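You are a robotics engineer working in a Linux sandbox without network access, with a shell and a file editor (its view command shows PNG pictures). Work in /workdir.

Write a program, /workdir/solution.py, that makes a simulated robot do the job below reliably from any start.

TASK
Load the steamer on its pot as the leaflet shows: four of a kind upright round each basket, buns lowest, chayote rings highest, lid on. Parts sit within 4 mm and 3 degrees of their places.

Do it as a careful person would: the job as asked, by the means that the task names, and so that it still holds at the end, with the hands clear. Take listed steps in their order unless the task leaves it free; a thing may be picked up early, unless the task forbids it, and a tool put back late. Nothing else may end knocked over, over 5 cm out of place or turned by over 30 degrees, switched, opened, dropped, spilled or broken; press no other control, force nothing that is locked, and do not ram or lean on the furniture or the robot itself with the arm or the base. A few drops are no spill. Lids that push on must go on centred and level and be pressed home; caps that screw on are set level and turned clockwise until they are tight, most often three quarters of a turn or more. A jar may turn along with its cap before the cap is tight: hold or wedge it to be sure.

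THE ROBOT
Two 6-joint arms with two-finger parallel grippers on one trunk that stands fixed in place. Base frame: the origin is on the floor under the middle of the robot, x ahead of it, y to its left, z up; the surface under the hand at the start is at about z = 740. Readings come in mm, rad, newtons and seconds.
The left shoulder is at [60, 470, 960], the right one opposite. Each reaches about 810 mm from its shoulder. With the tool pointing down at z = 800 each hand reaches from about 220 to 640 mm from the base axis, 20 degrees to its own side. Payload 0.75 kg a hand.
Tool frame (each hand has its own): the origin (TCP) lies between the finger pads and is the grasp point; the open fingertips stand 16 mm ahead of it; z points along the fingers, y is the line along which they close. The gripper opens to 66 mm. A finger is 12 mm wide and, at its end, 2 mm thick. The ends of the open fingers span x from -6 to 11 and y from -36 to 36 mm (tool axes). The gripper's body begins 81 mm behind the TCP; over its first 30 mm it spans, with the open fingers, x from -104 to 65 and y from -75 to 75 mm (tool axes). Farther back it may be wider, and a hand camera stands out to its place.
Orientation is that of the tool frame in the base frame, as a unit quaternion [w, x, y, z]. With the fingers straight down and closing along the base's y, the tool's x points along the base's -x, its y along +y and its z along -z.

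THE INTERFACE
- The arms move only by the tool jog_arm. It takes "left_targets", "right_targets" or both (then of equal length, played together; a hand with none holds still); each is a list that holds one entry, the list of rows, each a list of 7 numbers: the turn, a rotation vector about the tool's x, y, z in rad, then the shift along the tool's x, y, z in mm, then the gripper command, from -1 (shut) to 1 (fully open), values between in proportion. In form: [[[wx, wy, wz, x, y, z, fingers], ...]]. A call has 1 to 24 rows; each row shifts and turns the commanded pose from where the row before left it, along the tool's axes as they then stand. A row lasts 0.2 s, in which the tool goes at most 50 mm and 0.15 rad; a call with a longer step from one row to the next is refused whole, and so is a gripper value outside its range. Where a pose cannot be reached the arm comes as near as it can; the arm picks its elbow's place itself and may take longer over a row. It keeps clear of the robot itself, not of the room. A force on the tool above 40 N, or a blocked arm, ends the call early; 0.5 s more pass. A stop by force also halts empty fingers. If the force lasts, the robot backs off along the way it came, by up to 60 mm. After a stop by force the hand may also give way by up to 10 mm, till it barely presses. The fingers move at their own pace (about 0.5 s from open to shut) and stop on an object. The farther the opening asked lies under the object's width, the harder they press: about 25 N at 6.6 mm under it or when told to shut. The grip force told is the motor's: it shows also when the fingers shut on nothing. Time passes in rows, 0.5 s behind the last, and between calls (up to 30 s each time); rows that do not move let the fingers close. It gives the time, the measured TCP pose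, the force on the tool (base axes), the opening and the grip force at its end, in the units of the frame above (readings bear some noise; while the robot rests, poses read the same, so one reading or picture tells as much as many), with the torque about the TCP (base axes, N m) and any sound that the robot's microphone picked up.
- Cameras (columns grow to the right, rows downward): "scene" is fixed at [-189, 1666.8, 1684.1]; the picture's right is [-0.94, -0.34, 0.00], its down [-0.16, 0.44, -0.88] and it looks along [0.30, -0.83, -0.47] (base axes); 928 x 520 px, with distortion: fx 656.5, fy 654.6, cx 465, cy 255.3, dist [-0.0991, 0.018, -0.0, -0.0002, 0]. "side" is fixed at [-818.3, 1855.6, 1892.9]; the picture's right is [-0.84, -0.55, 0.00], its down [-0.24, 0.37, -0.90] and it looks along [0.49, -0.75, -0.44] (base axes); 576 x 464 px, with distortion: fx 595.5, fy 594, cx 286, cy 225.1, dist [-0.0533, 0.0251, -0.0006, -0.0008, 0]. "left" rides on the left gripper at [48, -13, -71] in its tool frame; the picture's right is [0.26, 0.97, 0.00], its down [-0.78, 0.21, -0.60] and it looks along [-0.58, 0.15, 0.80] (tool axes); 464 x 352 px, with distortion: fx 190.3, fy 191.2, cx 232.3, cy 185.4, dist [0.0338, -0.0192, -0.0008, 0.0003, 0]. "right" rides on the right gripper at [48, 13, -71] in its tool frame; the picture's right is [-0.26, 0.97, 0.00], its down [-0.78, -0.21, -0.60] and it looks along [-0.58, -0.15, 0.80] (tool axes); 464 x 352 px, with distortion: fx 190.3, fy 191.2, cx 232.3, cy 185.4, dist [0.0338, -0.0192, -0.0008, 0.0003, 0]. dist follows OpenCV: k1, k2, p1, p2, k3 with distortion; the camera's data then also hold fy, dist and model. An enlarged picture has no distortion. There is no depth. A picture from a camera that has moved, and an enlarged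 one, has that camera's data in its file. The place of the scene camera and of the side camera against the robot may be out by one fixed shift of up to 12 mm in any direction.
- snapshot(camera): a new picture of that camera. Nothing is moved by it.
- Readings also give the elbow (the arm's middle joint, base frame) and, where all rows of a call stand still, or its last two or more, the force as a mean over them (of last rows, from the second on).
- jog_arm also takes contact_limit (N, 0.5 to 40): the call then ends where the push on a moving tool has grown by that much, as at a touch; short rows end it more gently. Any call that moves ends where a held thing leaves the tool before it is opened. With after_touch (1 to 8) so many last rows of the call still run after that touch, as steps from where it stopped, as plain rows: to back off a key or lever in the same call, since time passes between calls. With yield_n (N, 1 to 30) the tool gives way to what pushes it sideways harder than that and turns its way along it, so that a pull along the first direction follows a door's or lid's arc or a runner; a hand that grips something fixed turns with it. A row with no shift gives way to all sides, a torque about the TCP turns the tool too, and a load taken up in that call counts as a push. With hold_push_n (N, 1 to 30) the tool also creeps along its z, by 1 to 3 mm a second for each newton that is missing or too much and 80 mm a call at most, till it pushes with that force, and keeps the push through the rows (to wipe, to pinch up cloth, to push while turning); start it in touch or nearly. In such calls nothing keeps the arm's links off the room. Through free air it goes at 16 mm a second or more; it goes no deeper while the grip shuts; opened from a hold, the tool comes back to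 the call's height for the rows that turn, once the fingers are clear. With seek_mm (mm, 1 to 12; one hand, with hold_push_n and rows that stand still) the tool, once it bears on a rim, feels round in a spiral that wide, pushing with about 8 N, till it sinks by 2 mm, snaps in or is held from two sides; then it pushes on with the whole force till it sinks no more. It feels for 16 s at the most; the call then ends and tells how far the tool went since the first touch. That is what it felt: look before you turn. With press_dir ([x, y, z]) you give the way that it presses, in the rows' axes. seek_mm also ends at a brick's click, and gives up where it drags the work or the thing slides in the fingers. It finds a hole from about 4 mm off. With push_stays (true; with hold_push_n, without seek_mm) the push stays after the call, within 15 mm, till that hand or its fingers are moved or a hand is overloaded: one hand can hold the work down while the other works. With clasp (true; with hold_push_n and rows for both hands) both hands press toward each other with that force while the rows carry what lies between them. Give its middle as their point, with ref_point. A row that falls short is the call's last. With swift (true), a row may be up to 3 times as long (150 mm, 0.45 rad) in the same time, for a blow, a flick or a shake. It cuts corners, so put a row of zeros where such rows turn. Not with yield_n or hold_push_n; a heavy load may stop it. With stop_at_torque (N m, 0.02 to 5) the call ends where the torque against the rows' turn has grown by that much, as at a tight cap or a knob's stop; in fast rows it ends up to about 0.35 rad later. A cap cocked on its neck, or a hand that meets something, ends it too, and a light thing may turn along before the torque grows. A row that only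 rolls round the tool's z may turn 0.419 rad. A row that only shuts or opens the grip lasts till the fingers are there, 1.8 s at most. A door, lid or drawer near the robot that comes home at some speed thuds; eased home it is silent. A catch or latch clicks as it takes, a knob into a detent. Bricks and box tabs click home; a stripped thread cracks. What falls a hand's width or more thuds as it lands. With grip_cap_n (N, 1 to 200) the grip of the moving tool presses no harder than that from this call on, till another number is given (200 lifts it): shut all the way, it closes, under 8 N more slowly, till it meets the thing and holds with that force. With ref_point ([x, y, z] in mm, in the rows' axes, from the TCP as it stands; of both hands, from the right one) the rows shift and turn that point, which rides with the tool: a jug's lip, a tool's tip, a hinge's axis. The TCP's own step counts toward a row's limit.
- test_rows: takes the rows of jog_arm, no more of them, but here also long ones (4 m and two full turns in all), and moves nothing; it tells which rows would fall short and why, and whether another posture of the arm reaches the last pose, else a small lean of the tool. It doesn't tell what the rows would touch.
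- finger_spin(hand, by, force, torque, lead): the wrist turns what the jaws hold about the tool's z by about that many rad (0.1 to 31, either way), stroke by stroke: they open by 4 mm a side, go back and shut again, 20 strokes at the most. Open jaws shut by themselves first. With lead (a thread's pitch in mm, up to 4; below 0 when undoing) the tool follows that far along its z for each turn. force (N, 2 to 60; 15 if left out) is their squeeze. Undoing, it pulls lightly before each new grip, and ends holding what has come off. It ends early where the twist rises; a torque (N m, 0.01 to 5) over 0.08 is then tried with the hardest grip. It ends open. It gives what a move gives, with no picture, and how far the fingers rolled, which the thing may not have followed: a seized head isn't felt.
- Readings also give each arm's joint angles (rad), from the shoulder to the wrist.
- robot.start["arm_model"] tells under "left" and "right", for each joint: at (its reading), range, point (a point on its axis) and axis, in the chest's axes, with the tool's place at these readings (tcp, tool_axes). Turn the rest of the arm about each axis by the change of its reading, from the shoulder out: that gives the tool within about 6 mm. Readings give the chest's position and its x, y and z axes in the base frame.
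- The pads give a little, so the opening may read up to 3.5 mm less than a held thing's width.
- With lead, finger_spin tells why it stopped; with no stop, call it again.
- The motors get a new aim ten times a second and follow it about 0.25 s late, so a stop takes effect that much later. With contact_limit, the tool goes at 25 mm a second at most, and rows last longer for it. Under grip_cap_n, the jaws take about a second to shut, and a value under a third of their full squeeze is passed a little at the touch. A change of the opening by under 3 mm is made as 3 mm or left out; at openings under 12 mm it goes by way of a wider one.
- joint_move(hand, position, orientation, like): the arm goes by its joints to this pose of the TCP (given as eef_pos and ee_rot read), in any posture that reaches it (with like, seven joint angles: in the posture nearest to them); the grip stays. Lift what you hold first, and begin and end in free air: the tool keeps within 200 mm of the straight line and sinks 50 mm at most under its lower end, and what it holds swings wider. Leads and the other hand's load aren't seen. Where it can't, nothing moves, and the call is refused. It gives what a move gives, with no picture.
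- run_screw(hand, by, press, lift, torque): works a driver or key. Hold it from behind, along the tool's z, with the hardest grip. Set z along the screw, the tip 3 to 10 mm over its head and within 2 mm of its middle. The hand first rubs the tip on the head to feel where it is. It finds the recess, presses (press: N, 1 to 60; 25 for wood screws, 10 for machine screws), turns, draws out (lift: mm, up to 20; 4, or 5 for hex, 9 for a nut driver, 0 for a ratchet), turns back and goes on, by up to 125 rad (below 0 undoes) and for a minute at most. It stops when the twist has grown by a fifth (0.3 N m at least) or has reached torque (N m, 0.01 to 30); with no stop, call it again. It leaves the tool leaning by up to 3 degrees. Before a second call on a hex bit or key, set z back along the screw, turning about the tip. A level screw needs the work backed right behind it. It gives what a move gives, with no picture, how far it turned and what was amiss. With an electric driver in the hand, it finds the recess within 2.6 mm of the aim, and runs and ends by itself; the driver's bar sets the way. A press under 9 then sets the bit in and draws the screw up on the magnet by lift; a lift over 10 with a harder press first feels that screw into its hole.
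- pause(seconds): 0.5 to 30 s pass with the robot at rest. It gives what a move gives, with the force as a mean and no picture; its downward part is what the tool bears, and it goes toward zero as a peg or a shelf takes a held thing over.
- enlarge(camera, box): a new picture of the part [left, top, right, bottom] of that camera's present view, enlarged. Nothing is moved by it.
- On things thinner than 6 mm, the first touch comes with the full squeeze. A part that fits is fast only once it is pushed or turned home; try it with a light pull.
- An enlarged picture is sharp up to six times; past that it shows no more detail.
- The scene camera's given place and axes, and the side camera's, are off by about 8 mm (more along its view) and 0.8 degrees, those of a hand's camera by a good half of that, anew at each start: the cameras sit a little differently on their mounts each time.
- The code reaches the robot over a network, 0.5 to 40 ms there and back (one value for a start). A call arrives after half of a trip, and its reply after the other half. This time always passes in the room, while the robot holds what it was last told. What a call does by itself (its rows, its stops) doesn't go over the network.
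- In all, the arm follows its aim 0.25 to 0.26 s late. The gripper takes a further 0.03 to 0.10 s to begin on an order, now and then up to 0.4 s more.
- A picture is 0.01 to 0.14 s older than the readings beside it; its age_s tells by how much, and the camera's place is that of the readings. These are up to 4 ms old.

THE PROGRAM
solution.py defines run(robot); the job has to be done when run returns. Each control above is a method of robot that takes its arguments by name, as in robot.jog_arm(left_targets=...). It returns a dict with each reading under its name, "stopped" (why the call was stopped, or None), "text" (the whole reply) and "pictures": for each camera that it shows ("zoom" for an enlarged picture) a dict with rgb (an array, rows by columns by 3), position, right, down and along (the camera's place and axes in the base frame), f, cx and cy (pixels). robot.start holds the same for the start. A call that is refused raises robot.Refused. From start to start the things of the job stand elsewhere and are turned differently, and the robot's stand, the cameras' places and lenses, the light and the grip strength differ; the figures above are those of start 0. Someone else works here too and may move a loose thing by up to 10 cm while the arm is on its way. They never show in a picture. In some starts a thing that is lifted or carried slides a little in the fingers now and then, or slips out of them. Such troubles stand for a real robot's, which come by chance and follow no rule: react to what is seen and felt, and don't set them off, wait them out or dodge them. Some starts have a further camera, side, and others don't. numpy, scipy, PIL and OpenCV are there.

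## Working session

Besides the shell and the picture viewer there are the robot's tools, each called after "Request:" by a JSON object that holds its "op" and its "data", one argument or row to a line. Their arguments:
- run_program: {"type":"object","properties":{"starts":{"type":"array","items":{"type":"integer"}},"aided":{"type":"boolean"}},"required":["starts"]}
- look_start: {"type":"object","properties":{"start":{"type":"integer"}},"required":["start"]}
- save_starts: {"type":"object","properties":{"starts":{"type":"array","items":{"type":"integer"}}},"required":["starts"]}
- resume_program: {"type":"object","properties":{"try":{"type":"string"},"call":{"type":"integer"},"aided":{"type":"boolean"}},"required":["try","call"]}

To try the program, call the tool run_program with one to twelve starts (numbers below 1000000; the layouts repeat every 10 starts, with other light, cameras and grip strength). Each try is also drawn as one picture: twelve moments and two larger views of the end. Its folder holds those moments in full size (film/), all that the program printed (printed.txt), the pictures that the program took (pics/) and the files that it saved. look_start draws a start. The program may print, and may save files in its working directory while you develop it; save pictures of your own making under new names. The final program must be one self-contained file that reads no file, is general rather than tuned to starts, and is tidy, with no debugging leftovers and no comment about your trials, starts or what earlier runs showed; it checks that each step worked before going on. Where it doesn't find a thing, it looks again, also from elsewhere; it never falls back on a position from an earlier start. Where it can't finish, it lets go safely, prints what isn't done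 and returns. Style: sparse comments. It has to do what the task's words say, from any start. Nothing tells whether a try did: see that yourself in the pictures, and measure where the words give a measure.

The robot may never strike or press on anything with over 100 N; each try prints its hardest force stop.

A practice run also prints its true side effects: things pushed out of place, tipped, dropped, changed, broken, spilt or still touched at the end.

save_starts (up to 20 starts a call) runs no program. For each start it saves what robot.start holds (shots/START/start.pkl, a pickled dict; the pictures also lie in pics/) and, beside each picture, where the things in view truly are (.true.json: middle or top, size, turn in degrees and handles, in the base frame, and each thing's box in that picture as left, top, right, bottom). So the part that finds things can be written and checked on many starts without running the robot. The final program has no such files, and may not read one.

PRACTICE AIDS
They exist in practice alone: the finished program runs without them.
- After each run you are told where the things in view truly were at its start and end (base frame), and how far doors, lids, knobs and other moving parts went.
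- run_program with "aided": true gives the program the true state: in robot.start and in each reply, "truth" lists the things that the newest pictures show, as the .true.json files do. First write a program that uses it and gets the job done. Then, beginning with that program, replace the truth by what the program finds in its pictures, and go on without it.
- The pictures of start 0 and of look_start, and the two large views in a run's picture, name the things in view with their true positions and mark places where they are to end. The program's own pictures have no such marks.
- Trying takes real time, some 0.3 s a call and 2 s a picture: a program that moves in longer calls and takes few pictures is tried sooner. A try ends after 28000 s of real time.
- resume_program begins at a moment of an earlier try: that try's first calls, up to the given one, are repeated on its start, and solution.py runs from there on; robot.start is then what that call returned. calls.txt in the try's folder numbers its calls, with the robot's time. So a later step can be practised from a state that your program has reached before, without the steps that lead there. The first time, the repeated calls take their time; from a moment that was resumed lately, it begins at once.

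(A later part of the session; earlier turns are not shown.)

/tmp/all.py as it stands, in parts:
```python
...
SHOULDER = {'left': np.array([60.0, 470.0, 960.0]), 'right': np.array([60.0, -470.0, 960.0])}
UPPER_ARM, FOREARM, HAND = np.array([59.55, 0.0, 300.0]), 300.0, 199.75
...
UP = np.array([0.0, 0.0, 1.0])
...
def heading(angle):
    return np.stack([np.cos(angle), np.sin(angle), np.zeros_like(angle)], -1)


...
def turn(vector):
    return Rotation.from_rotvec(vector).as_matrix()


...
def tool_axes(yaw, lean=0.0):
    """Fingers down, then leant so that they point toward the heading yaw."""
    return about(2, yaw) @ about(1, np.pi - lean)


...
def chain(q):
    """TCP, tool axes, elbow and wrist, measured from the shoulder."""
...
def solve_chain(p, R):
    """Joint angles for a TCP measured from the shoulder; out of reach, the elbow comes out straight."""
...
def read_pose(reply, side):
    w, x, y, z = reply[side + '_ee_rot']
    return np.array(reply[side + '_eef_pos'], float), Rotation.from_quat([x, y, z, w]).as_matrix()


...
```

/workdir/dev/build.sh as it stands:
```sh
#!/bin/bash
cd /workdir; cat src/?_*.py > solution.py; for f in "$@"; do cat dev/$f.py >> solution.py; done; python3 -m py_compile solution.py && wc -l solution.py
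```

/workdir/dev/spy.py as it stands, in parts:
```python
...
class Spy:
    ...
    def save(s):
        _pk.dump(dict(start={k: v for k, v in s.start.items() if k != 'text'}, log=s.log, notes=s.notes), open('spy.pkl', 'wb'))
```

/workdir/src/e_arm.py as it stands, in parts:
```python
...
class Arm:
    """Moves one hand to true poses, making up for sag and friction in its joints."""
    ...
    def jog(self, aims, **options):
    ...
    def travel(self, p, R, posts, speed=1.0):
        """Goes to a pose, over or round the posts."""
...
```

Request:
{"op": "run_program", "data": {
  "starts": [11,6,3,10],
  "aided": true
}}

```text
start 11: the program ran to its end; ended at 440 s after 287 calls; force stops 0; side effects: none; picture: runs/009_start11/film.png
truly, at the start (base frame, mm): small steamer pot middle [481.0, 23.0, 775.0], turned -91.0 degrees; small bamboo basket middle [341.0, 272.0, 778.0], turned -95.0 degrees; white bun middle [285.0, -293.0, 765.0], turned 163.0 degrees; white bun middle [329.0, -111.0, 765.0], turned -103.0 degrees; white bun middle [367.0, -305.0, 765.0], turned -165.0 degrees; white bun middle [374.0, -429.0, 765.0], turned 20.0 degrees; small bamboo basket middle [506.0, 259.0, 778.0], turned -70.0 degrees; yellow pork dumpling middle [580.0, -348.0, 766.0], turned 34.0 degrees; yellow pork dumpling middle [447.0, -401.0, 766.0], turned 78.0 degrees; yellow pork dumpling middle [566.0, -262.0, 766.0], turned -92.0 degrees; yellow pork dumpling middle [512.0, -226.0, 766.0], turned -78.0 degrees; small bamboo basket middle [354.0, 437.0, 778.0], turned -45.0 degrees; stuffed chayote ring middle [417.0, -164.0, 763.0], turned -110.0 degrees; stuffed chayote ring middle [342.0, -367.0, 763.0], turned 104.0 degrees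; stuffed chayote ring middle [260.0, -379.0, 759.0], turned 135.0 degrees; stuffed chayote ring middle [558.0, -148.0, 763.0], turned 55.0 degrees
truly, at the end (base frame, mm): small steamer pot middle [481.0, 23.0, 775.0], turned -91.0 degrees; small bamboo basket middle [341.0, 272.0, 778.0], turned -95.0 degrees; white bun middle [285.0, -293.0, 765.0], turned 163.0 degrees; white bun middle [329.0, -111.0, 765.0], turned -103.0 degrees; white bun middle [367.0, -305.0, 765.0], turned -165.0 degrees; white bun middle [374.0, -429.0, 765.0], turned 20.0 degrees; small bamboo basket middle [506.0, 259.0, 778.0], turned -70.0 degrees; yellow pork dumpling middle [580.0, -348.0, 766.0], turned 34.0 degrees; yellow pork dumpling middle [447.0, -401.0, 766.0], turned 78.0 degrees; yellow pork dumpling middle [566.0, -262.0, 766.0], turned -92.0 degrees; yellow pork dumpling middle [512.0, -226.0, 766.0], turned -78.0 degrees; small bamboo basket middle [354.0, 437.0, 778.0], turned -45.0 degrees; stuffed chayote ring middle [417.0, -164.0, 763.0], turned -110.0 degrees; stuffed chayote ring middle [342.0, -367.0, 763.0], turned 104.0 degrees; stuffed chayote ring middle [260.0, -379.0, 759.0], turned 135.0 degrees; stuffed chayote ring middle [558.0, -148.0, 763.0], turned 55.0 degrees
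l 1.28 [-1.5  1.9 -6.5] [-1.6  1.4 -0.5] [ 0.5  1.7 -2.6] [-0.5 -1.2  0.6] 6 [-1.  1. -3.]
l 0.82 [-0.2  2.4  0.3] [ 0.2  1.2 -6.1] [ 0.6 -1.6  6.5] [-1.1  0.5 -0.6] 6 [-7.  4. -1.]
l 0.90 [ 1.3 -0.2  8.5] [-1.1 -1.1 -6.7] [-1.6  0.5 -4.7] [0.2 0.  0.1] 5 [ 1.  0. -2.]
l 0.82 [ 1.3 -0.  -0. ] [ 0.2  1.8 -5. ] [-1.9  2.7 -4.1] [-1.   1.8 -4.5] 6 [-7.  7. -1.]
l 0.97 [-0.7  0.3 -4.7] [-0.1 -0.3 -0.8] [-0.5  0.7 -1.6] [-2.1  1.3 -1.1] 6 [-1.  1. -2.]
l 0.81 [ 0.1 -0.6 -1.8] [-0.2  1.2 -4.2] [-1.2  0.8 -4.2] [0.3 0.1 0.9] 6 [-1.  1. -2.]
l 1.27 [-0.3 -0.1 -2.9] [-2.4  1.1 -1.1] [-2.4  2.2 -4. ] [-0.2 -0.   0.3] 6 [-1.  0. -2.]
l 0.75 [-1.2  0.9 -1.6] [-1.3 -0.2 -3.6] [ 0.9  1.3 -2.7] [ 0.5 -0.1  1.7] 6 [-2.  2. -1.]
l 1.12 [-0.6  0.2 -1.2] [0.8 0.8 0.5] [-0.4  0.7 -1.1] [ 0.  -0.3 -1.4] 6 [-5.  6. -0.]
l 0.84 [-0.7  1.  -0.4] [-2.   2.5 -8.2] [ 1.8 -1.2  2.8] [-0.2 -0.8  0.3] 6 [ 7. -8.  0.]
[[ 1.8 -2.1 -3.4 -0.3 -1.4 -1.3]
 [ 1.1 -0.4  5.5  0.9 -4.4 -0.6]] 224.7
r 0.80 [-1.6  1.7 -5.2] [-2.2  1.  -3.9] [ 0.3 -0.3  1. ] [ 0.2 -1.1  0.5] 6 [-7. -8. -1.]
r 0.81 [-0.3 -0.3  0.5] [-2.3  1.2 -7.2] [-1.1  0.3 -1.2] [-0.3 -0.9 -4.9] 6 [-5. -5.  0.]
r 1.21 [1.6 0.7 3.5] [ 1.  -0.6  1.6] [-1.1  0.2 -1.3] [-1.3  0.5  0.1] 6 [ 5.  4. -0.]
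r 0.80 [-0.7 -3.1 -6.6] [ -2.5  -0.  -12. ] [-0.4 -1.  -3.5] [ 0.  -0.  -0.4] 5 [ 1.  1. -0.]
r 1.12 [-0.8  0.5 -2.6] [0.1 0.8 0.9] [-0.9  0.3 -0.2] [ 0.5  0.2 -0.1] 2 [ 6.  6. -0.]
r 0.71 [-0.3 -0.4  0.4] [ -1.9  -1.6 -11. ] [-1.  -0.4 -1.4] [-2.5 -0.1 -2.1] 6 [-1. -2.  0.]
r 1.03 [ 1.1 -0.5  1.1] [-2.3  1.9 -1. ] [ 1.  -1.7 -0.7] [-0.9 -2.3 -2.8] 6 [ 0. -0. -2.]
r 0.77 [-1.3 -1.7 -3.3] [-3.  -3.2 -4. ] [-1.3 -1.9 -4.6] [ 0.3  0.1 -0.1] 3 [5. 6. 0.]
r 0.96 [-1.4 -1.6 -0.1] [-0.1 -1.4 -8.9] [-1.2  0.  -1.5] [ 0.8  0.8 -5.5] 6 [-7. -6. -1.]
r 0.77 [-2.6  0.3 -2. ] [-1.4 -1.7 -2.6] [ 1.1 -1.6 -2.1] [-0.5  0.  -0.3] 3 [8. 8. 1.]
[[ 4.2  1.6  6.3 -1.9 -0.4  8.9]
 [ 1.2  1.6  3.3 -4.5  1.5  5.9]] 440.2

start 6: the program ran to its end; ended at 406 s after 279 calls; force stops 0; side effects: none; picture: runs/009_start6/film.png
truly, at the start (base frame, mm): small steamer pot middle [542.0, -19.0, 775.0], turned -90.0 degrees; small bamboo basket middle [387.0, 203.0, 778.0], turned -88.0 degrees; white bun middle [650.0, -438.0, 765.0], turned 86.0 degrees; white bun middle [370.0, -254.0, 765.0], turned 1.0 degrees; white bun middle [488.0, -381.0, 765.0], turned -137.0 degrees; white bun middle [543.0, -474.0, 765.0], turned 61.0 degrees; small bamboo basket middle [553.0, 208.0, 778.0], turned -63.0 degrees; yellow pork dumpling middle [332.0, -142.0, 755.0], turned 6.0 degrees; yellow pork dumpling middle [551.0, -390.0, 766.0], turned -19.0 degrees; yellow pork dumpling middle [434.0, -219.0, 766.0], turned 30.0 degrees; yellow pork dumpling middle [615.0, -529.0, 755.0], turned -5.0 degrees; small bamboo basket middle [352.0, 378.0, 778.0], turned 88.0 degrees; stuffed chayote ring middle [627.0, -356.0, 763.0], turned 58.0 degrees; stuffed chayote ring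 middle [337.0, -469.0, 763.0], turned 26.0 degrees; stuffed chayote ring middle [520.0, -181.0, 763.0], turned 75.0 degrees; stuffed chayote ring middle [629.0, -214.0, 763.0], turned -159.0 degrees
truly, at the end (base frame, mm): small steamer pot middle [542.0, -19.0, 775.0], turned -90.0 degrees; small bamboo basket middle [387.0, 203.0, 778.0], turned -88.0 degrees; white bun middle [650.0, -438.0, 765.0], turned 86.0 degrees; white bun middle [370.0, -254.0, 765.0], turned 1.0 degrees; white bun middle [488.0, -381.0, 765.0], turned -137.0 degrees; white bun middle [543.0, -474.0, 765.0], turned 61.0 degrees; small bamboo basket middle [553.0, 208.0, 778.0], turned -63.0 degrees; yellow pork dumpling middle [332.0, -142.0, 755.0], turned 6.0 degrees; yellow pork dumpling middle [551.0, -390.0, 766.0], turned -19.0 degrees; yellow pork dumpling middle [434.0, -219.0, 766.0], turned 30.0 degrees; yellow pork dumpling middle [615.0, -529.0, 755.0], turned -5.0 degrees; small bamboo basket middle [352.0, 378.0, 778.0], turned 88.0 degrees; stuffed chayote ring middle [627.0, -356.0, 763.0], turned 58.0 degrees; stuffed chayote ring middle [337.0, -469.0, 763.0], turned 26.0 degrees; stuffed chayote ring middle [520.0, -181.0, 763.0], turned 75.0 degrees; stuffed chayote ring middle [629.0, -214.0, 763.0], turned -159.0 degrees
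l 0.98 [-2.3  1.  -6.5] [-3.2  0.2 -6.5] [ 0.7 -0.1 -1. ] [-0.   2.8 -2.6] 6 [ 1.  1. -4.]
l 0.81 [ 0.2 -0.  -1.4] [-0.5  0.6 -2.6] [-1.8  1.9 -2. ] [ 0.1  0.2 -1.1] 6 [-6.  7.  0.]
l 1.27 [-2.7  1.3 -4.7] [-0.9  0.1 -3.2] [ 0.6 -0.1 -0.2] [ 0.2  0.  -0.3] 2 [ 3. -2. -2.]
l 0.75 [ 1.9 -0.8  3.1] [-0.6 -0.8 -3.1] [ 0.4  1.  -1.3] [-0.5 -0.2 -2.6] 6 [  7. -10.  -1.]
l 0.84 [-1.   0.4 -1.8] [ 1.6 -0.2 -1.8] [ 0.9  1.9 -2.7] [-0.3  0.4 -1. ] 6 [ 6. -7. -1.]
l 0.74 [ 0.3  0.8 -2.7] [-1.4  2.8 -8. ] [-1.3 -1.   2.1] [ 0.8 -0.6  3.9] 6 [ 1.  0. -2.]
l 1.10 [-2.8  0.9 -0.6] [-0.8  0.7 -5.1] [-2.4  1.5 -4.4] [-0.3 -0.1 -0.4] 3 [-6.  5. -0.]
l 0.81 [ 0.8  2.3 -1.7] [-0.9  0.6 -4.8] [-0.7 -0.8 -2.8] [ 0.5 -0.   0.2] 6 [-2.  3. -0.]
l 1.07 [-1.1  1.6 -4.5] [-1.  -0.5 -0.7] [-1.1 -0.3 -1.9] [-1.3 -0.9 -0.3] 6 [ 0.  0. -3.]
l 0.73 [1.  1.7 1. ] [ 1.7  1.4 -7.3] [-1.7 -2.1 -1.1] [1.6 0.  0.9] 6 [ 1. -1.  1.]
[[-0.5  0.3 10.9 -1.  -1.6 -1.7]
 [ 4.2 -2.7  7.9 -4.  -1.8 -2.3]] 210.0
r 1.14 [-0.7  0.2 -4. ] [-3.3 -0.2 -5.8] [-0.1 -0.5 -2.6] [ 0.4 -0.9 -0.4] 6 [ 6.  6. -0.]
r 0.78 [-2.  -1.4 -1.5] [ -0.1  -1.2 -12.2] [0.2 0.9 7.5] [0.1 0.9 1.4] 6 [-1.  0. -3.]
r 1.11 [-1.6 -2.4 -4.9] [-0.2  0.1 -0.9] [ 0.1 -1.5 -1.9] [ 0.1  0.1 -0.3] 3 [-3. -5. -0.]
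r 0.79 [ 0.2 -0.7 -0.2] [-1.7 -1.4 -7.5] [-0.4 -0.9 -3.3] [-3.  -1.5 -4.2] 6 [ 0.  0. -3.]
r 0.74 [-0.1 -1.5 -4.5] [ -2.7   0.5 -10.7] [-0.6 -1.9 -3.6] [-0.1 -1.  -1.7] 6 [ 4.  3. -1.]
r 0.82 [-0.3  1.  -1. ] [0.1 0.6 1.9] [-0.8 -0.3 -5.2] [-2.   0.9 -2. ] 6 [-7. -7. -1.]
r 1.10 [-0.7 -4.7 -5.6] [ 0.2 -1.6  0.7] [-1.7 -0.1 -1.9] [-0.5 -0.  -0.3] 4 [-4. -5.  2.]
r 0.83 [-1.4  0.5 -1.4] [ 0.3  1.8 -6.6] [-1.2 -0.6 -2.8] [ 1.1 -0.7  3.8] 6 [-6. -7. -2.]
r 0.86 [ 0.7 -0.4 -0.6] [ 0.1 -0.4 -1.9] [-1.9 -0.7 -5.5] [-1.1 -1.7 -2.5] 6 [-7. -6. -1.]
r 0.77 [1.  2.  0.3] [-1.5 -2.3 -7.8] [-2.1 -2.9 -6.2] [-0.4  0.2  0. ] 4 [-2. -1.  1.]
[[-6.2  6.2 -1.6  5.1 -3.9 -9.2]
 [-0.   3.2 -2.3  4.1 -1.1  0.2]] 406.3

start 3: the program ran to its end; ended at 428 s after 290 calls; force stops 0; side effects: none; picture: runs/009_start3/film.png
truly, at the start (base frame, mm): small steamer pot middle [554.0, 121.0, 775.0], turned -88.0 degrees; small bamboo basket middle [441.0, 363.0, 778.0], turned -93.0 degrees; white bun middle [430.0, -171.0, 765.0], turned 2.0 degrees; white bun middle [494.0, -362.0, 755.0], turned 121.0 degrees; white bun middle [381.0, -310.0, 765.0], turned -86.0 degrees; white bun middle [437.0, -60.0, 765.0], turned 100.0 degrees; small bamboo basket middle [607.0, 355.0, 778.0], turned -68.0 degrees; yellow pork dumpling middle [334.0, -154.0, 755.0], turned -93.0 degrees; yellow pork dumpling middle [675.0, -93.0, 766.0], turned 75.0 degrees; yellow pork dumpling middle [574.0, -257.0, 766.0], turned 137.0 degrees; yellow pork dumpling middle [397.0, -1.0, 756.0], turned -97.0 degrees; small bamboo basket middle [438.0, 597.0, 778.0], turned 177.0 degrees; stuffed chayote ring middle [511.0, -282.0, 763.0], turned -133.0 degrees; stuffed chayote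 ring middle [528.0, -182.0, 763.0], turned -102.0 degrees; stuffed chayote ring middle [686.0, -199.0, 763.0], turned 76.0 degrees; stuffed chayote ring middle [644.0, -301.0, 763.0], turned 155.0 degrees
truly, at the end (base frame, mm): small steamer pot middle [554.0, 121.0, 775.0], turned -88.0 degrees; small bamboo basket middle [441.0, 363.0, 778.0], turned -93.0 degrees; white bun middle [430.0, -171.0, 765.0], turned 2.0 degrees; white bun middle [494.0, -362.0, 755.0], turned 121.0 degrees; white bun middle [381.0, -310.0, 765.0], turned -86.0 degrees; white bun middle [437.0, -60.0, 765.0], turned 100.0 degrees; small bamboo basket middle [607.0, 355.0, 778.0], turned -68.0 degrees; yellow pork dumpling middle [334.0, -154.0, 755.0], turned -93.0 degrees; yellow pork dumpling middle [675.0, -93.0, 766.0], turned 75.0 degrees; yellow pork dumpling middle [574.0, -257.0, 766.0], turned 137.0 degrees; yellow pork dumpling middle [397.0, -1.0, 756.0], turned -97.0 degrees; small bamboo basket middle [438.0, 597.0, 778.0], turned 177.0 degrees; stuffed chayote ring middle [511.0, -282.0, 763.0], turned -133.0 degrees; stuffed chayote ring middle [528.0, -182.0, 763.0], turned -102.0 degrees; stuffed chayote ring middle [686.0, -199.0, 763.0], turned 76.0 degrees; stuffed chayote ring middle [644.0, -301.0, 763.0], turned 155.0 degrees
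l 0.92 [ 1.3  3.5 -7. ] [-1.   0.3  1. ] [ 0.2 -0.3  0.1] [ 0.2 -0.3  0.1] 0 [ 1. -1.  2.]
l 0.76 [ 0.4 -0.3  1.6] [-0.6 -0.3 -1. ] [ 0.5  0.9 -3.6] [ 1.3 -1.3  3.2] 6 [-1. -0. -2.]
l 0.94 [-0.  -0.1 -1.3] [-2.5  2.6 -4.4] [-2.7  2.3 -5.9] [0.6 0.1 0. ] 6 [-6.  3. -3.]
l 0.75 [ 1.1 -0.2  2.2] [-0.4  1.3 -4. ] [-2.2  0.9 -6.4] [1.9 0.5 6.8] 6 [-1. -0. -1.]
l 0.89 [-2.3  2.9 -3.2] [-2.1  0.6 -7.6] [-1.4  2.  -7.6] [-0.3 -2.  -1.2] 6 [-5.  4. -0.]
l 0.73 [-1.8  2.7 -1.5] [-6.3  1.8 -7.9] [-1.2 -0.2 -5.6] [-0.5 -0.7  1.4] 6 [ 9. -7. -0.]
l 1.24 [-0.5  2.5 -1. ] [ 1.   1.1 -0.1] [-0.9  0.7 -2. ] [-1.9 -2.3 -1.1] 6 [ 0.  0. -3.]
l 0.79 [-1.4  0.  -3.2] [-0.3  0.8 -0.4] [0.2 0.7 0.6] [-1.   0.7 -2.7] 6 [ 9. -7.  1.]
l 0.76 [-0.6  3.  -5.5] [-2.9 -1.6  1.7] [-1.   0.9 -6.4] [-0.3 -0.   0. ] 4 [-5.  6. -1.]
l 0.70 [ 1.6  0.  -0.6] [ 0.   0.6 -3.5] [-0.6  0.1  1. ] [ 0.3 -0.4 -2. ] 6 [ 0. -0. -1.]
[[  4.5   5.2   7.6  -2.3 -13.7  -3.8]
 [  1.5   2.2   4.6  -1.3  -7.8   9.6]] 231.5
r 0.77 [-2.6 -0.8 -4.8] [-1.9 -1.4 -8.8] [ 0.1 -0.1 -2.9] [-1.4 -0.1 -4.3] 6 [0. 1. 3.]
r 0.81 [-3.7 -0.3 -2.3] [ -0.3  -1.3 -12.5] [-0.4  1.4 -2.7] [-0.6  1.3  4.7] 6 [ 5.  5. -2.]
r 0.80 [-0.3 -0.9 -2.8] [ 0.  -1.1 -6.3] [-1.7 -1.3 -2.8] [ 0.3  0.2 -3.5] 6 [ 8.  9. -1.]
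r 0.67 [0.1 0.1 1.7] [ -2.5  -2.5 -13. ] [-0.5 -0.4 -1.1] [ 0.1  0.6 -3. ] 6 [ 3.  5. -2.]
r 0.97 [-1.3  0.9  1.3] [ 0.2 -1.6 -7.2] [-3.7 -0.7 -2.9] [-0.4 -4.2 -5.1] 6 [ 2.  3. -2.]
r 0.82 [-0.7 -1.1 -3.7] [ 0.5 -0.7 -2.2] [ 0.3 -1.1 -7.1] [ -3.2  -4.3 -10.7] 6 [ 0. -2.  2.]
r 0.68 [-1.1  0.4 -6.7] [ 0.4 -1.3 -4.3] [-1.  -0.1 -4. ] [-0.7 -1.4 -6.9] 6 [-5. -3.  0.]
r 0.69 [1.1 2.5 7.6] [ -1.9  -1.3 -20.4] [ -2.1  -3.1 -14.8] [-1.1  0.5  1.1] 6 [-7. -8.  0.]
r 0.88 [-0.5 -2.1 -6.8] [ 0.4 -0.4 -1.9] [-0.9  0.8 -3.9] [-1.1  0.7 -0.3] 6 [-4. -4.  0.]
r 0.72 [-0.8  0.5 -1.9] [-0.7 -0.6 -7.2] [-0.7 -1.9 -0.8] [-1.8 -0.2 -2.7] 6 [ 8.  9. -1.]
[[ 0.3  2.1  5.2  3.   0.2 -9. ]
 [ 0.5 -0.9  2.2  3.9 -1.9 -5. ]] 428.2

start 10: the program ran to its end; ended at 465 s after 299 calls; force stops 0; side effects: none; picture: runs/009_start10/film.png
truly, at the start (base frame, mm): small steamer pot middle [466.0, 77.0, 775.0], turned -11.0 degrees; small bamboo basket middle [334.0, 336.0, 778.0], turned -91.0 degrees; white bun middle [497.0, -170.0, 765.0], turned -8.0 degrees; white bun middle [281.0, -222.0, 765.0], turned 173.0 degrees; white bun middle [612.0, -219.0, 755.0], turned 43.0 degrees; white bun middle [439.0, -378.0, 765.0], turned 111.0 degrees; small bamboo basket middle [500.0, 333.0, 778.0], turned -66.0 degrees; yellow pork dumpling middle [570.0, -282.0, 766.0], turned 102.0 degrees; yellow pork dumpling middle [488.0, -292.0, 766.0], turned 87.0 degrees; yellow pork dumpling middle [351.0, -378.0, 766.0], turned 96.0 degrees; yellow pork dumpling middle [536.0, -364.0, 766.0], turned -62.0 degrees; small bamboo basket middle [336.0, 502.0, 778.0], turned -41.0 degrees; stuffed chayote ring middle [464.0, -73.0, 763.0], turned 30.0 degrees; stuffed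 chayote ring middle [284.0, -98.0, 763.0], turned -69.0 degrees; stuffed chayote ring middle [343.0, -181.0, 763.0], turned -39.0 degrees; stuffed chayote ring middle [278.0, -407.0, 758.0], turned 35.0 degrees
truly, at the end (base frame, mm): small steamer pot middle [466.0, 77.0, 775.0], turned -11.0 degrees; small bamboo basket middle [334.0, 336.0, 778.0], turned -91.0 degrees; white bun middle [497.0, -170.0, 765.0], turned -8.0 degrees; white bun middle [281.0, -222.0, 765.0], turned 173.0 degrees; white bun middle [612.0, -219.0, 755.0], turned 43.0 degrees; white bun middle [439.0, -378.0, 765.0], turned 111.0 degrees; small bamboo basket middle [500.0, 333.0, 778.0], turned -66.0 degrees; yellow pork dumpling middle [570.0, -282.0, 766.0], turned 102.0 degrees; yellow pork dumpling middle [488.0, -292.0, 766.0], turned 87.0 degrees; yellow pork dumpling middle [351.0, -378.0, 766.0], turned 96.0 degrees; yellow pork dumpling middle [536.0, -364.0, 766.0], turned -62.0 degrees; small bamboo basket middle [336.0, 502.0, 778.0], turned -41.0 degrees; stuffed chayote ring middle [464.0, -73.0, 763.0], turned 30.0 degrees; stuffed chayote ring middle [284.0, -98.0, 763.0], turned -69.0 degrees; stuffed chayote ring middle [343.0, -181.0, 763.0], turned -39.0 degrees; stuffed chayote ring middle [278.0, -407.0, 758.0], turned 35.0 degrees
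l 0.82 [ 0.9  1.7 -2.6] [ -0.9   2.9 -11.8] [2.8 1.7 4.4] [-3.3  2.  -6. ] 6 [-8.  6. -2.]
l 0.78 [0.6 1.6 0.9] [ -2.6   4.3 -15.8] [-0.   0.2  1.2] [-0.1  0.6  0. ] 6 [ 7. -8.  0.]
l 0.96 [ 0.  -1.1  1.4] [ 0.6 -1.2 -0.5] [-1.3  1.  -6.3] [-0.6  0.8 -4.7] 6 [-5.  5. -2.]
l 0.86 [ 0.8 -0.3 -0.7] [-0.3  2.5 -6.8] [-0.4 -0.3 -0.5] [-1.4  1.6 -1.1] 6 [ 8. -5. -0.]
l 1.00 [ 0.7  0.8 -0.8] [-0.3 -0.2 -1.1] [ 0.5 -0.8 -1.4] [-1.6 -0.3 -3.7] 6 [ 8. -5. -0.]
l 0.86 [-1.1  0.1 -3.7] [-2.9  2.  -1.5] [-1.1  1.8 -4.4] [-1.6 -0.8 -0.2] 6 [ 0. -0. -2.]
l 1.21 [-1.3 -0.7 -3.7] [ 1.4 -0.3  0.9] [ 0.   0.5 -1.2] [-0.3 -1.5 -0.2] 6 [-5.  4. -0.]
l 0.83 [ 0.9  0.6 -1.7] [ 0.  -0.2 -2.4] [-0.6  0.4 -0.4] [ 0.6 -1.   7.4] 6 [-0.  0. -2.]
l 1.22 [ 0.8  1.8 -0.3] [-0.7  2.7 -2.6] [-2.   2.3 -2.1] [ 1.5 -0.5  1.5] 6 [ 0.  1. -3.]
l 0.85 [-0.4 -0.7 -5.2] [-0.7 -0.4 -1.2] [-0.7  0.6 -1.6] [-0.   0.2  0.5] 2 [-3.  2.  0.]
[[ -3.3  -2.  -16.9  -2.7   1.5  -7.4]
 [ -4.    8.3   8.1  -0.5  -1.5  -0.3]] 236.2
r 0.88 [-3.4 -1.3 -1.5] [ -1.2  -3.4 -12.2] [ 0.9 -1.2 -1.6] [-0.9  0.2 -1.9] 6 [ 7.  7. -1.]
r 0.72 [-1.5  1.  -4.6] [-1.4 -1.9 -2.1] [-0.8 -1.4 -5.6] [-1.9 -3.1 -3.4] 6 [ 8.  8. -0.]
r 1.08 [0.2 2.7 2.3] [-0.  -0.9 -6.8] [-0.3 -0.3 -0.9] [0.5 1.8 1. ] 6 [-2. -4.  1.]
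r 0.69 [-0.3 -2.2 -1.1] [-0.7  0.3  3.7] [-0.9 -0.6 -5.4] [-0.4  0.9  0.2] 6 [ 7. 10.  0.]
r 0.91 [-1.5  0.7 -1.2] [ 0.8 -1.2 -7.5] [ 0.2 -0.1 -1.8] [0.1 1.  2.4] 6 [6. 9. 0.]
r 0.76 [ -2.9   0.1 -11. ] [ 0.1 -0.2  0.1] [ 0.2 -0.9 -0.2] [-1.2 -1.7 -1.9] 6 [8. 9. 0.]
r 0.73 [-2.1  0.9 -0.5] [-0.6  1.6 -0.3] [ 0.2 -1.2 -3.3] [-0.6 -2.7 -3.7] 6 [1. 2. 2.]
r 0.77 [-0.7 -0.  -8.3] [ 0.9 -1.9 -5.4] [0.9 0.7 4.1] [ 1.1 -0.3  1.1] 6 [-6. -9. -1.]
r 0.78 [-1.8 -1.7 -6.8] [ 0.2  1.1 -1.6] [ 0.6 -0.6  2.2] [-0.4  1.1 -1.5] 6 [7. 8. 1.]
r 0.73 [-1.1 -0.2 -0.9] [-0.7 -0.9 -0.8] [-1.8 -1.8 -6.5] [-1.2  0.3 -1.6] 6 [-4. -7. -0.]
[[-0.9 -2.7 -9.   3.1 -2.5 -1.5]
 [-0.3 -0.4  4.5  0.2  0.  -1.9]] 465.1
```

```bash
cd /workdir; cat >> dev/load.py <<'EOF'
def spy(run):
    d=pickle.load(open(glob.glob(f'/workdir/runs/{run}/spy.pkl')[0],'rb'));return d
def pic_of(entry):
    p=list(entry[2]['pictures'].values())[0];return {**p,'rgb':cv2.imdecode(p['rgb'],1)}
def aims_of(d,side):
    out=[];p=R=None
    for n,(name,k,r) in enumerate(d['log']):
        if name=='joint_move' and k['hand']==side:
            w,x,y,z=k['orientation'];p=np.array(k['position']);R=Rotation.from_quat([x,y,z,w]).as_matrix();A=[solve_chain(p-SHOULDER[side],R)]
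        elif name=='jog_arm' and side+'_targets' in k:
            A=[]
            for row in k[side+'_targets'][0]:
                p=p+R@row[3:6];R=R@turn(row[:3]);A.append(solve_chain(p-SHOULDER[side],R))
        elif name=='pause' and p is not None: A=[solve_chain(p-SHOULDER[side],R)]
        else: continue
        pp,RR=read_pose(r,side);out.append((n,np.array(A),solve_chain(pp-SHOULDER[side],RR),r))
    return out
EOF
cat > /tmp/t4.py <<'EOF'
exec(open('/workdir/dev/load.py').read())
np.set_printoptions(precision=1,suppress=True,linewidth=220,formatter={'float':lambda x:'%6.1f'%x})
d=spy('009_start10');O=aims_of(d,'left')
for i in range(30,30+45):
    n,A,q,r=O[i];_,A0,q0,_=O[i-1]
    print(n,'%2d'%len(A),'daim',(A[-1]-A0[-1])*1e3,'dq',(q-q0)*1e3,'lead',(A[-1]-q)*1e3)
EOF
python3 /tmp/t4.py
```

```text
52  1 daim [   0.0    0.0    0.0    0.0    0.0    0.0] dq [  -0.0   -1.5    1.6   -0.6    6.2   -0.2] lead [  -0.7  -29.0   -5.1    2.3   -1.1   -2.1]
55  1 daim [   0.0    0.0    0.0    0.0    0.0    0.0] dq [   0.1    0.6   -0.9   -4.0   -0.1   -0.4] lead [  -0.8  -29.7   -4.2    6.3   -1.0   -1.7]
58  1 daim [   0.0    0.0    0.0    0.0    0.0    0.0] dq [   0.0    0.0    0.0    0.0    0.0    0.0] lead [  -0.8  -29.7   -4.2    6.3   -1.0   -1.7]
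61 14 daim [  51.4   99.9 -199.3  -43.5 -578.0 1187.5] dq [  47.8   81.9 -187.4  -39.0 -574.5 1182.5] lead [   2.8  -11.7  -16.0    1.7   -4.5    3.3]
62 14 daim [  43.4  116.0 -275.1 -396.8  173.6 1311.2] dq [  42.2  107.2 -258.3 -392.9  158.3 1313.6] lead [   4.0   -2.9  -32.8   -2.2   10.8    0.9]
63  6 daim [  -8.0  -16.0  157.3    3.8 -131.9   -7.5] dq [  -0.7    1.0  144.5   -0.4 -128.4   -2.8] lead [  -3.2  -19.8  -20.0    2.0    7.3   -3.8]
64  5 daim [  -2.5  -19.9   22.0    7.5  -34.9   -1.3] dq [   0.0   -1.1   -0.9    9.5  -15.9   -0.0] lead [  -5.7  -38.7    2.9   -0.1  -11.7   -5.1]
65  2 daim [  -2.5   -3.6   21.6  -11.1  -18.9    0.0] dq [  -0.6   -3.1   25.6   -9.9  -24.4   -2.1] lead [  -7.6  -39.2   -1.1   -1.3   -6.2   -3.0]
66  2 daim [  -1.9   -0.6  -35.6   -0.0   22.5   -0.0] dq [  -3.3   -2.2  -17.3   -0.9   16.9   -0.7] lead [  -6.3  -37.5  -19.4   -0.4   -0.5   -2.3]
67  2 daim [  14.9   36.3   31.6    2.1  -16.9   -0.0] dq [   6.3    8.8   16.1   -0.5  -14.1   -0.7] lead [   2.4  -10.0   -3.8    2.1   -3.4   -1.6]
68  2 daim [ -13.5  -34.7  -18.3    2.3    5.6    0.0] dq [  -4.1   -3.3  -24.0    1.1   14.6    1.0] lead [  -7.0  -41.4    1.8    3.3  -12.3   -2.6]
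69  2 daim [  -0.8   -3.8   35.3    0.0  -11.8    0.0] dq [  -2.0   -9.9   44.5    2.6  -24.9   -0.4] lead [  -5.8  -35.4   -7.4    0.7    0.8   -2.2]
70  2 daim [   9.4   33.8  -23.2   -3.4   15.1    0.0] dq [   0.5    4.7   -1.9   -4.7    8.3    0.3] lead [   3.1   -6.3  -28.8    2.0    7.6   -2.5]
71 11 daim [  46.9   42.2 -215.6   31.9  244.8 -881.2] dq [  47.8   40.3 -214.9   36.1  247.3 -873.8] lead [   2.2   -4.4  -29.4   -2.2    5.1   -9.9]
72  6 daim [  -8.9   -5.3  165.7   -5.2 -129.9   -7.7] dq [   1.7   10.5  152.5   -6.5 -131.9  -12.1] lead [  -8.4  -20.2  -16.2   -0.9    7.1   -5.5]
73  5 daim [  -2.6  -26.0   18.4    6.5  -40.2   14.5] dq [  -2.2  -10.0   12.4    0.8  -33.6   11.3] lead [  -8.8  -36.2  -10.1    4.8    0.5   -2.3]
74  2 daim [   0.0   -0.6    5.3    0.0   -6.4  -11.2] dq [  -0.3    0.1   -0.1    1.5   -1.3   -2.4] lead [  -8.5  -36.9   -4.7    3.3   -4.6  -11.1]
75  2 daim [  -0.0   -0.7    5.4    0.0   -5.1   -5.6] dq [   0.5   -4.9   14.7    0.1   -9.6   -9.8] lead [  -9.0  -32.7  -14.0    3.2    0.0   -6.9]
76  2 daim [  -0.6   32.1  -24.7   -0.0   13.5   13.6] dq [  -1.6    1.7    0.2    1.4   -0.4    4.3] lead [  -8.0   -2.2  -38.9    1.9   13.9    2.5]
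77  2 daim [  11.2    2.6   -9.5   -5.0    5.0    0.0] dq [   0.6   -1.4   -9.8   -1.4    9.7    1.0] lead [   2.6    1.7  -38.6   -1.8    9.2    1.5]
78  2 daim [   0.0    3.9    0.0   -0.0  -13.9   -0.0] dq [  -0.3    8.5  -11.3   -2.5   -8.6    1.9] lead [   2.8   -2.9  -27.3    0.8    4.0   -0.4]
79  2 daim [   0.6  -34.4   24.9    5.7    9.2   -9.4] dq [   1.9   -3.8   10.0   -0.4    7.9   -0.0] lead [   1.6  -33.5  -12.4    6.9    5.3   -9.8]
80 11 daim [ -20.6 -172.3  -20.5  -14.7 -227.0  815.4] dq [ -10.5 -174.0    3.4  -10.9 -225.2  801.1] lead [  -8.6  -31.9  -36.3    3.1    3.6    4.5]
81  6 daim [  -0.5   24.1  153.0    9.4 -118.8   -6.6] dq [  -1.4    5.5  110.7    7.1 -106.4    1.5] lead [  -7.7  -13.3    6.1    5.4   -8.9   -3.6]
82  6 daim [  10.1  -25.2   61.4   -1.9  -59.4   -8.8] dq [   1.1   -3.3   73.9   -2.0  -65.0   -2.2] lead [   1.3  -35.1   -6.4    5.5   -3.2  -10.2]
83  2 daim [  -0.0   -3.2  -44.7    2.6   14.5   -0.0] dq [  -0.9   -8.2  -14.9    7.9    3.8   -6.0] lead [   2.2  -30.2  -36.2    0.2    7.5   -4.2]
84  2 daim [   0.7   31.9   32.2   -6.4    1.9   14.3] dq [   1.3    6.5    8.1   -3.0    8.8    5.1] lead [   1.6   -4.8  -12.1   -3.2    0.5    4.9]
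85  2 daim [  -9.9  -27.1  -29.8   -3.4  -10.8    0.0] dq [   0.5   -0.1  -19.8   -7.2   -2.4    6.0] lead [  -8.8  -31.8  -22.0    0.6   -7.8   -1.1]
86  2 daim [  -1.1   -1.5   28.2    4.9   -4.5  -14.7] dq [  -1.2   -6.9   18.3   -0.3   -9.6   -1.2] lead [  -8.7  -26.4  -12.2    5.8   -2.7  -14.6]
87  2 daim [   0.0   32.4  -14.0    4.2    8.2   -4.4] dq [   0.8    1.5    1.8    5.3    0.2  -11.8] lead [  -9.5    4.5  -28.0    4.7    5.3   -7.1]
88  2 daim [  -0.7    3.9   -6.0   -0.0    4.9   19.5] dq [  -2.0    6.0    4.4    4.5   -1.6    5.0] lead [  -8.2    2.4  -38.4    0.2   11.8    7.4]
89  9 daim [ 166.5   91.8 -293.2 -312.3  344.8  886.3] dq [ 158.6  103.9 -313.1 -313.4  356.1  895.8] lead [  -0.3   -9.6  -18.5    1.3    0.5   -2.1]
90  7 daim [  -9.8  -40.0  170.4   -3.2 -135.0   30.2] dq [   2.1  -12.4  157.7   -5.7 -125.7   34.1] lead [ -12.2  -37.2   -5.8    3.8   -8.8   -5.9]
91  6 daim [  -4.0   -6.9   44.1   -1.7  -52.8   14.4] dq [  -6.3   -6.4   42.5    3.2  -52.6   10.5] lead [  -9.9  -37.7   -4.1   -1.1   -9.0   -2.1]
92  2 daim [  12.0   -0.5   -0.0   -5.0   -0.0   -8.0] dq [   0.3   -2.9    4.3    0.1    0.7    0.4] lead [   1.8  -35.3   -8.4   -6.2   -9.7  -10.5]
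93  2 daim [   1.9   38.2  -14.0   -5.1   -0.0   -3.4] dq [  -0.4   17.4  -16.8   -2.6    0.3  -10.0] lead [   4.1  -14.5   -5.6   -8.7  -10.0   -3.9]
94  2 daim [   2.3  -35.9   26.9   -2.5   -0.0   14.6] dq [   1.8   -9.8   21.1   -5.3   -5.0    9.6] lead [   4.6  -40.5    0.2   -5.8   -5.1    1.1]
95  2 daim [   0.0   -5.2  -14.0   13.5    9.6   -8.0] dq [   0.1   -3.3    0.6    7.0    5.9   -1.0] lead [   4.4  -42.4  -14.4    0.6   -1.4   -5.9]
96  2 daim [   0.0   -1.9   -8.8  -10.6  -10.7    0.0] dq [   0.5   -1.3  -11.8   -4.3   -5.2   -1.5] lead [   4.0  -43.1  -11.5   -5.7   -6.9   -4.4]
97  2 daim [  -0.0   -0.6   22.8   -0.0    8.6   -0.0] dq [   2.2   -4.3   13.0   -4.8    4.4   -0.6] lead [   1.8  -39.3   -1.6   -0.9   -2.7   -3.9]
98  6 daim [ 142.7  -94.7  -38.8 -213.0  190.8  363.2] dq [ 142.0  -96.1  -26.0 -207.2  187.5  356.2] lead [   2.6  -37.9  -14.4   -6.7    0.6    3.1]
99  6 daim [ -14.5   30.7  130.2   -9.1 -105.3   57.1] dq [  -2.2    3.6  110.9  -10.0  -95.8   56.8] lead [  -9.7  -10.9    4.9   -5.9   -9.0    3.4]
100  6 daim [   4.7    2.4   42.1   -4.8  -42.5   23.7] dq [  -1.1    6.0   40.3   -3.8  -45.9   23.9] lead [  -3.9  -14.4    6.7   -6.9   -5.6    3.2]
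101  2 daim [   7.8  -27.0    1.8   -0.0    9.8    0.0] dq [   0.9   -4.7   16.3   -2.2    6.3    4.1] lead [   2.9  -36.8   -7.9   -4.8   -2.1   -0.9]
102  2 daim [  -0.0   27.4  -21.1   -0.0   -6.5   -9.3] dq [   0.4   -0.7    1.4   -3.5  -15.8   -0.0] lead [   2.5   -8.7  -30.4   -1.3    7.2  -10.1]
```

```bash
cd /workdir; cat > /tmp/t4.py <<'EOF'
exec(open('/workdir/dev/load.py').read())
np.set_printoptions(precision=1,suppress=True,linewidth=220,formatter={'float':lambda x:'%6.1f'%x})
SG={'left':np.array([-1,1,1,-1,1,-1.]),'right':np.ones(6)}
J=lambda r,h:np.array(r[h+'_joint angles'])[[0,1,3,4,5,6]]*SG[h]
d=spy('009_start10');O=aims_of(d,'left')
E=np.array([(q-J(r,'left'))*1e3 for n,A,q,r in O]);print(E.mean(0),E.std(0))
E=np.array([np.r_[chain(J(r,'left'))[0]+SHOULDER['left']-r['left_eef_pos'],chain(J(r,'left'))[2]+SHOULDER['left']-r['left_elbow']] for n,A,q,r in O]);print(E.mean(0),E.std(0))
for i in list(range(29,52)):
    n,A,q,r=O[i];_,A0,q0,r0=O[i-1];q=J(r,'left');q0=J(r0,'left')
    print(n,'%2d'%len(A),'daim',(A[-1]-A0[-1])*1e3,'dq',(q-q0)*1e3,'lead',(A[-1]-q)*1e3,'%.1f'%(r['t']-r0['t']),r['left_eef_pos'])
EOF
python3 /tmp/t4.py
```

```text
[   0.0   -0.2    0.4   -0.1   -0.6   -0.7] [   0.8    1.1    2.0    1.3    1.7    1.4]
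[  -0.0    0.0   -0.0   -0.0   -0.0    0.0] [   0.3    0.3    0.4    0.3    0.3    0.3]
50 20 daim [-643.6  -37.9   49.7  429.5 1267.4 -2436.0] dq [-653.0  -43.0   46.0  438.0 1255.0 -2449.0] lead [  -0.2  -30.5   -4.7    1.0    5.3   -2.7] 4.5 [378.3, 184.3, 964.1]
52  1 daim [   0.0    0.0    0.0    0.0    0.0    0.0] dq [   0.0    0.0    0.0    0.0    7.0    0.0] lead [  -0.2  -30.5   -4.7    1.0   -1.7   -2.7] 1.0 [377.2, 185.2, 965.0]
55  1 daim [   0.0    0.0    0.0    0.0    0.0    0.0] dq [   0.0    0.0    0.0   -5.0   -2.0    0.0] lead [  -0.2  -30.5   -4.7    6.0    0.3   -2.7] 0.9 [376.8, 184.7, 964.6]
58  1 daim [   0.0    0.0    0.0    0.0    0.0    0.0] dq [   0.0    0.0    0.0    0.0    0.0    0.0] lead [  -0.2  -30.5   -4.7    6.0    0.3   -2.7] 1.4 [376.8, 184.7, 964.6]
61 14 daim [  51.4   99.9 -199.3  -43.5 -578.0 1187.5] dq [  47.0   84.0 -192.0  -39.0 -569.0 1182.0] lead [   4.3  -14.7  -12.0    1.5   -8.7    2.8] 3.3 [484.6, 87.3, 945.1]
62 14 daim [  43.4  116.0 -275.1 -396.8  173.6 1311.2] dq [  44.0  103.0 -251.0 -392.0  154.0 1314.0] lead [   3.6   -1.7  -36.0   -3.4   10.9    0.0] 3.3 [455.3, 43.1, 948.4]
63  6 daim [  -8.0  -16.0  157.3    3.8 -131.9   -7.5] dq [  -2.0    3.0  139.0   -2.0 -126.0   -2.0] lead [  -2.4  -20.7  -17.7    2.5    5.0   -5.5] 1.7 [453.5, 44.3, 904.2]
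64  5 daim [  -2.5  -19.9   22.0    7.5  -34.9   -1.3] dq [   0.0   -2.0    0.0   10.0  -17.0   -2.0] lead [  -4.8  -38.6    4.3   -0.1  -12.9   -4.8] 1.6 [457.2, 43.1, 905.4]
65  2 daim [  -2.5   -3.6   21.6  -11.1  -18.9    0.0] dq [   0.0   -1.0   25.0  -10.0  -23.0   -1.0] lead [  -7.3  -41.2    0.9   -1.2   -8.8   -3.8] 0.9 [455.2, 41.9, 899.5]
66  2 daim [  -1.9   -0.6  -35.6   -0.0   22.5   -0.0] dq [  -3.0   -6.0  -13.0    0.0   14.0    0.0] lead [  -6.2  -35.7  -21.7   -1.2   -0.3   -3.8] 0.9 [454.0, 40.1, 906.0]
67  2 daim [  14.9   36.3   31.6    2.1  -16.9   -0.0] dq [   7.0    9.0   16.0   -2.0  -14.0    0.0] lead [   1.6   -8.4   -6.1    2.9   -3.2   -3.8] 0.9 [455.8, 43.4, 896.0]
68  2 daim [ -13.5  -34.7  -18.3    2.3    5.6    0.0] dq [  -6.0   -2.0  -24.0    4.0   12.0    0.0] lead [  -5.9  -41.0   -0.4    1.2   -9.6   -3.8] 0.9 [455.9, 40.1, 905.3]
69  2 daim [  -0.8   -3.8   35.3    0.0  -11.8    0.0] dq [  -1.0   -8.0   40.0    1.0  -21.0   -2.0] lead [  -5.7  -36.8   -5.2    0.2   -0.4   -1.8] 0.9 [452.6, 42.7, 897.3]
70  2 daim [   9.4   33.8  -23.2   -3.4   15.1    0.0] dq [   0.0    3.0    2.0   -5.0    7.0    2.0] lead [   3.8   -6.1  -30.4    1.8    7.7   -3.8] 0.9 [451.1, 43.4, 895.0]
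71 11 daim [  46.9   42.2 -215.6   31.9  244.8 -881.2] dq [  49.0   44.0 -222.0   33.0  252.0 -873.0] lead [   1.7   -7.9  -24.0    0.7    0.5  -12.0] 2.8 [470.0, 73.7, 935.9]
72  6 daim [  -8.9   -5.3  165.7   -5.2 -129.9   -7.7] dq [   1.0    5.0  162.0   -5.0 -138.0  -12.0] lead [  -8.2  -18.1  -20.2    0.5    8.7   -7.8] 1.7 [466.8, 76.4, 884.2]
73  5 daim [  -2.6  -26.0   18.4    6.5  -40.2   14.5] dq [  -1.0   -7.0    7.0    2.0  -32.0   10.0] lead [  -9.8  -37.1   -8.8    5.0    0.5   -3.2] 1.5 [469.4, 72.3, 886.2]
74  2 daim [   0.0   -0.6    5.3    0.0   -6.4  -11.2] dq [   0.0    0.0    0.0    1.0    0.0   -2.0] lead [  -9.8  -37.8   -3.5    4.0   -5.9  -12.4] 0.9 [469.7, 72.2, 886.2]
75  2 daim [  -0.0   -0.7    5.4    0.0   -5.1   -5.6] dq [   0.0   -4.0   12.0    0.0   -8.0  -10.0] lead [  -9.8  -34.5  -10.1    4.0   -3.0   -8.0] 0.9 [469.2, 73.1, 884.6]
76  2 daim [  -0.6   32.1  -24.7   -0.0   13.5   13.6] dq [  -2.0    0.0    4.0    0.0   -2.0    5.0] lead [  -8.4   -2.4  -38.8    4.0   12.5    0.6] 0.9 [468.7, 72.7, 883.6]
77  2 daim [  11.2    2.6   -9.5   -5.0    5.0    0.0] dq [   0.0   -1.0  -12.0    0.0   10.0    0.0] lead [   2.8    1.2  -36.3   -1.0    7.5    0.6] 0.9 [469.0, 72.5, 887.3]
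78  2 daim [   0.0    3.9    0.0   -0.0  -13.9   -0.0] dq [   0.0    8.0  -11.0   -3.0   -8.0    2.0] lead [   2.8   -2.9  -25.3    2.0    1.6   -1.4] 1.0 [471.1, 69.5, 885.9]
79  2 daim [   0.6  -34.4   24.9    5.7    9.2   -9.4] dq [   2.0   -3.0   12.0    0.0    7.0    0.0] lead [   1.4  -34.3  -12.4    7.6    3.8  -10.8] 0.9 [469.3, 72.7, 885.0]
```

```bash
cd /workdir; cat > dev/exp2.py <<'EOF'

def run(robot):
    robot = Spy(robot)
    try: go(robot)
    finally: robot.save()

def go(robot):
    a = Arm(robot, 'left'); posts = []
    def tag(t): robot.notes.append((t, len(robot.log)))
    for reach in (585, 480):
        R = tool_axes(-.5, .3); p = a.shoulder + reach * heading(-.5) + 90 * UP + HAND * R[:, 2] + 30 * UP
        a.travel(p, R, posts); base = a.aim.copy()
        tag('zero')
        for i in range(6): a.jog([a.aim])
        tag('pause')
        for i in range(3): robot.pause(seconds=1)
        for j in (1, 2, 4):
            tag(f'stair{j}')
            for d in [4] * 11 + [-4] * 14 + [4] * 3:
                a.jog([a.aim + np.eye(6)[j] * d / 1000])
        tag('ramp')
        for k in range(6):
            a.jog(np.linspace(base, base + [.03, -.05, -.06, .03, .05, .03], 5)[1:])
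            a.jog(np.linspace(a.aim, base, 16)[1:])
        tag('dither')
        amp = np.array([9, 20, 20, 6, 8, 9]) / 1000
        for k in range(8):
            a.jog(np.linspace(base, base + (-1) ** k * np.array([.03, -.05, -.06, .03, .05, .03]), 5)[1:])
            a.jog(list(np.linspace(a.aim, base, 4)[1:]) + [base + amp * (-1) ** i * (1 - i / 14) for i in range(14)] + [base])
EOF
dev/build.sh spy exp2
```

```text
734 solution.py
```

Request:
{"op": "run_program", "data": {
  "starts": [10]
}}

```text
start 10: the program ran to its end; ended at 290 s after 245 calls; force stops 0; side effects: none; picture: runs/010_start10/film.png
truly, at the start (base frame, mm): small steamer pot middle [466.0, 77.0, 775.0], turned -11.0 degrees; small bamboo basket middle [334.0, 336.0, 778.0], turned -91.0 degrees; white bun middle [497.0, -170.0, 765.0], turned -8.0 degrees; white bun middle [281.0, -222.0, 765.0], turned 173.0 degrees; white bun middle [612.0, -219.0, 755.0], turned 43.0 degrees; white bun middle [439.0, -378.0, 765.0], turned 111.0 degrees; small bamboo basket middle [500.0, 333.0, 778.0], turned -66.0 degrees; yellow pork dumpling middle [570.0, -282.0, 766.0], turned 102.0 degrees; yellow pork dumpling middle [488.0, -292.0, 766.0], turned 87.0 degrees; yellow pork dumpling middle [351.0, -378.0, 766.0], turned 96.0 degrees; yellow pork dumpling middle [536.0, -364.0, 766.0], turned -62.0 degrees; small bamboo basket middle [336.0, 502.0, 778.0], turned -41.0 degrees; stuffed chayote ring middle [464.0, -73.0, 763.0], turned 30.0 degrees; stuffed chayote ring middle [284.0, -98.0, 763.0], turned -69.0 degrees; stuffed chayote ring middle [343.0, -181.0, 763.0], turned -39.0 degrees; stuffed chayote ring middle [278.0, -407.0, 758.0], turned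 35.0 degrees
truly, at the end (base frame, mm): small steamer pot middle [523.0, 37.0, 775.0], turned -12.0 degrees; small bamboo basket middle [334.0, 336.0, 778.0], turned -91.0 degrees; white bun middle [497.0, -170.0, 765.0], turned -8.0 degrees; white bun middle [281.0, -222.0, 765.0], turned 173.0 degrees; white bun middle [612.0, -219.0, 755.0], turned 43.0 degrees; white bun middle [439.0, -378.0, 765.0], turned 111.0 degrees; small bamboo basket middle [500.0, 333.0, 778.0], turned -66.0 degrees; yellow pork dumpling middle [570.0, -282.0, 766.0], turned 102.0 degrees; yellow pork dumpling middle [488.0, -292.0, 766.0], turned 87.0 degrees; yellow pork dumpling middle [351.0, -378.0, 766.0], turned 96.0 degrees; yellow pork dumpling middle [536.0, -364.0, 766.0], turned -62.0 degrees; small bamboo basket middle [336.0, 502.0, 778.0], turned -41.0 degrees; stuffed chayote ring middle [464.0, -73.0, 763.0], turned 30.0 degrees; stuffed chayote ring middle [284.0, -98.0, 763.0], turned -69.0 degrees; stuffed chayote ring middle [343.0, -181.0, 763.0], turned -39.0 degrees; stuffed chayote ring middle [278.0, -407.0, 758.0], turned 35.0 degrees
```

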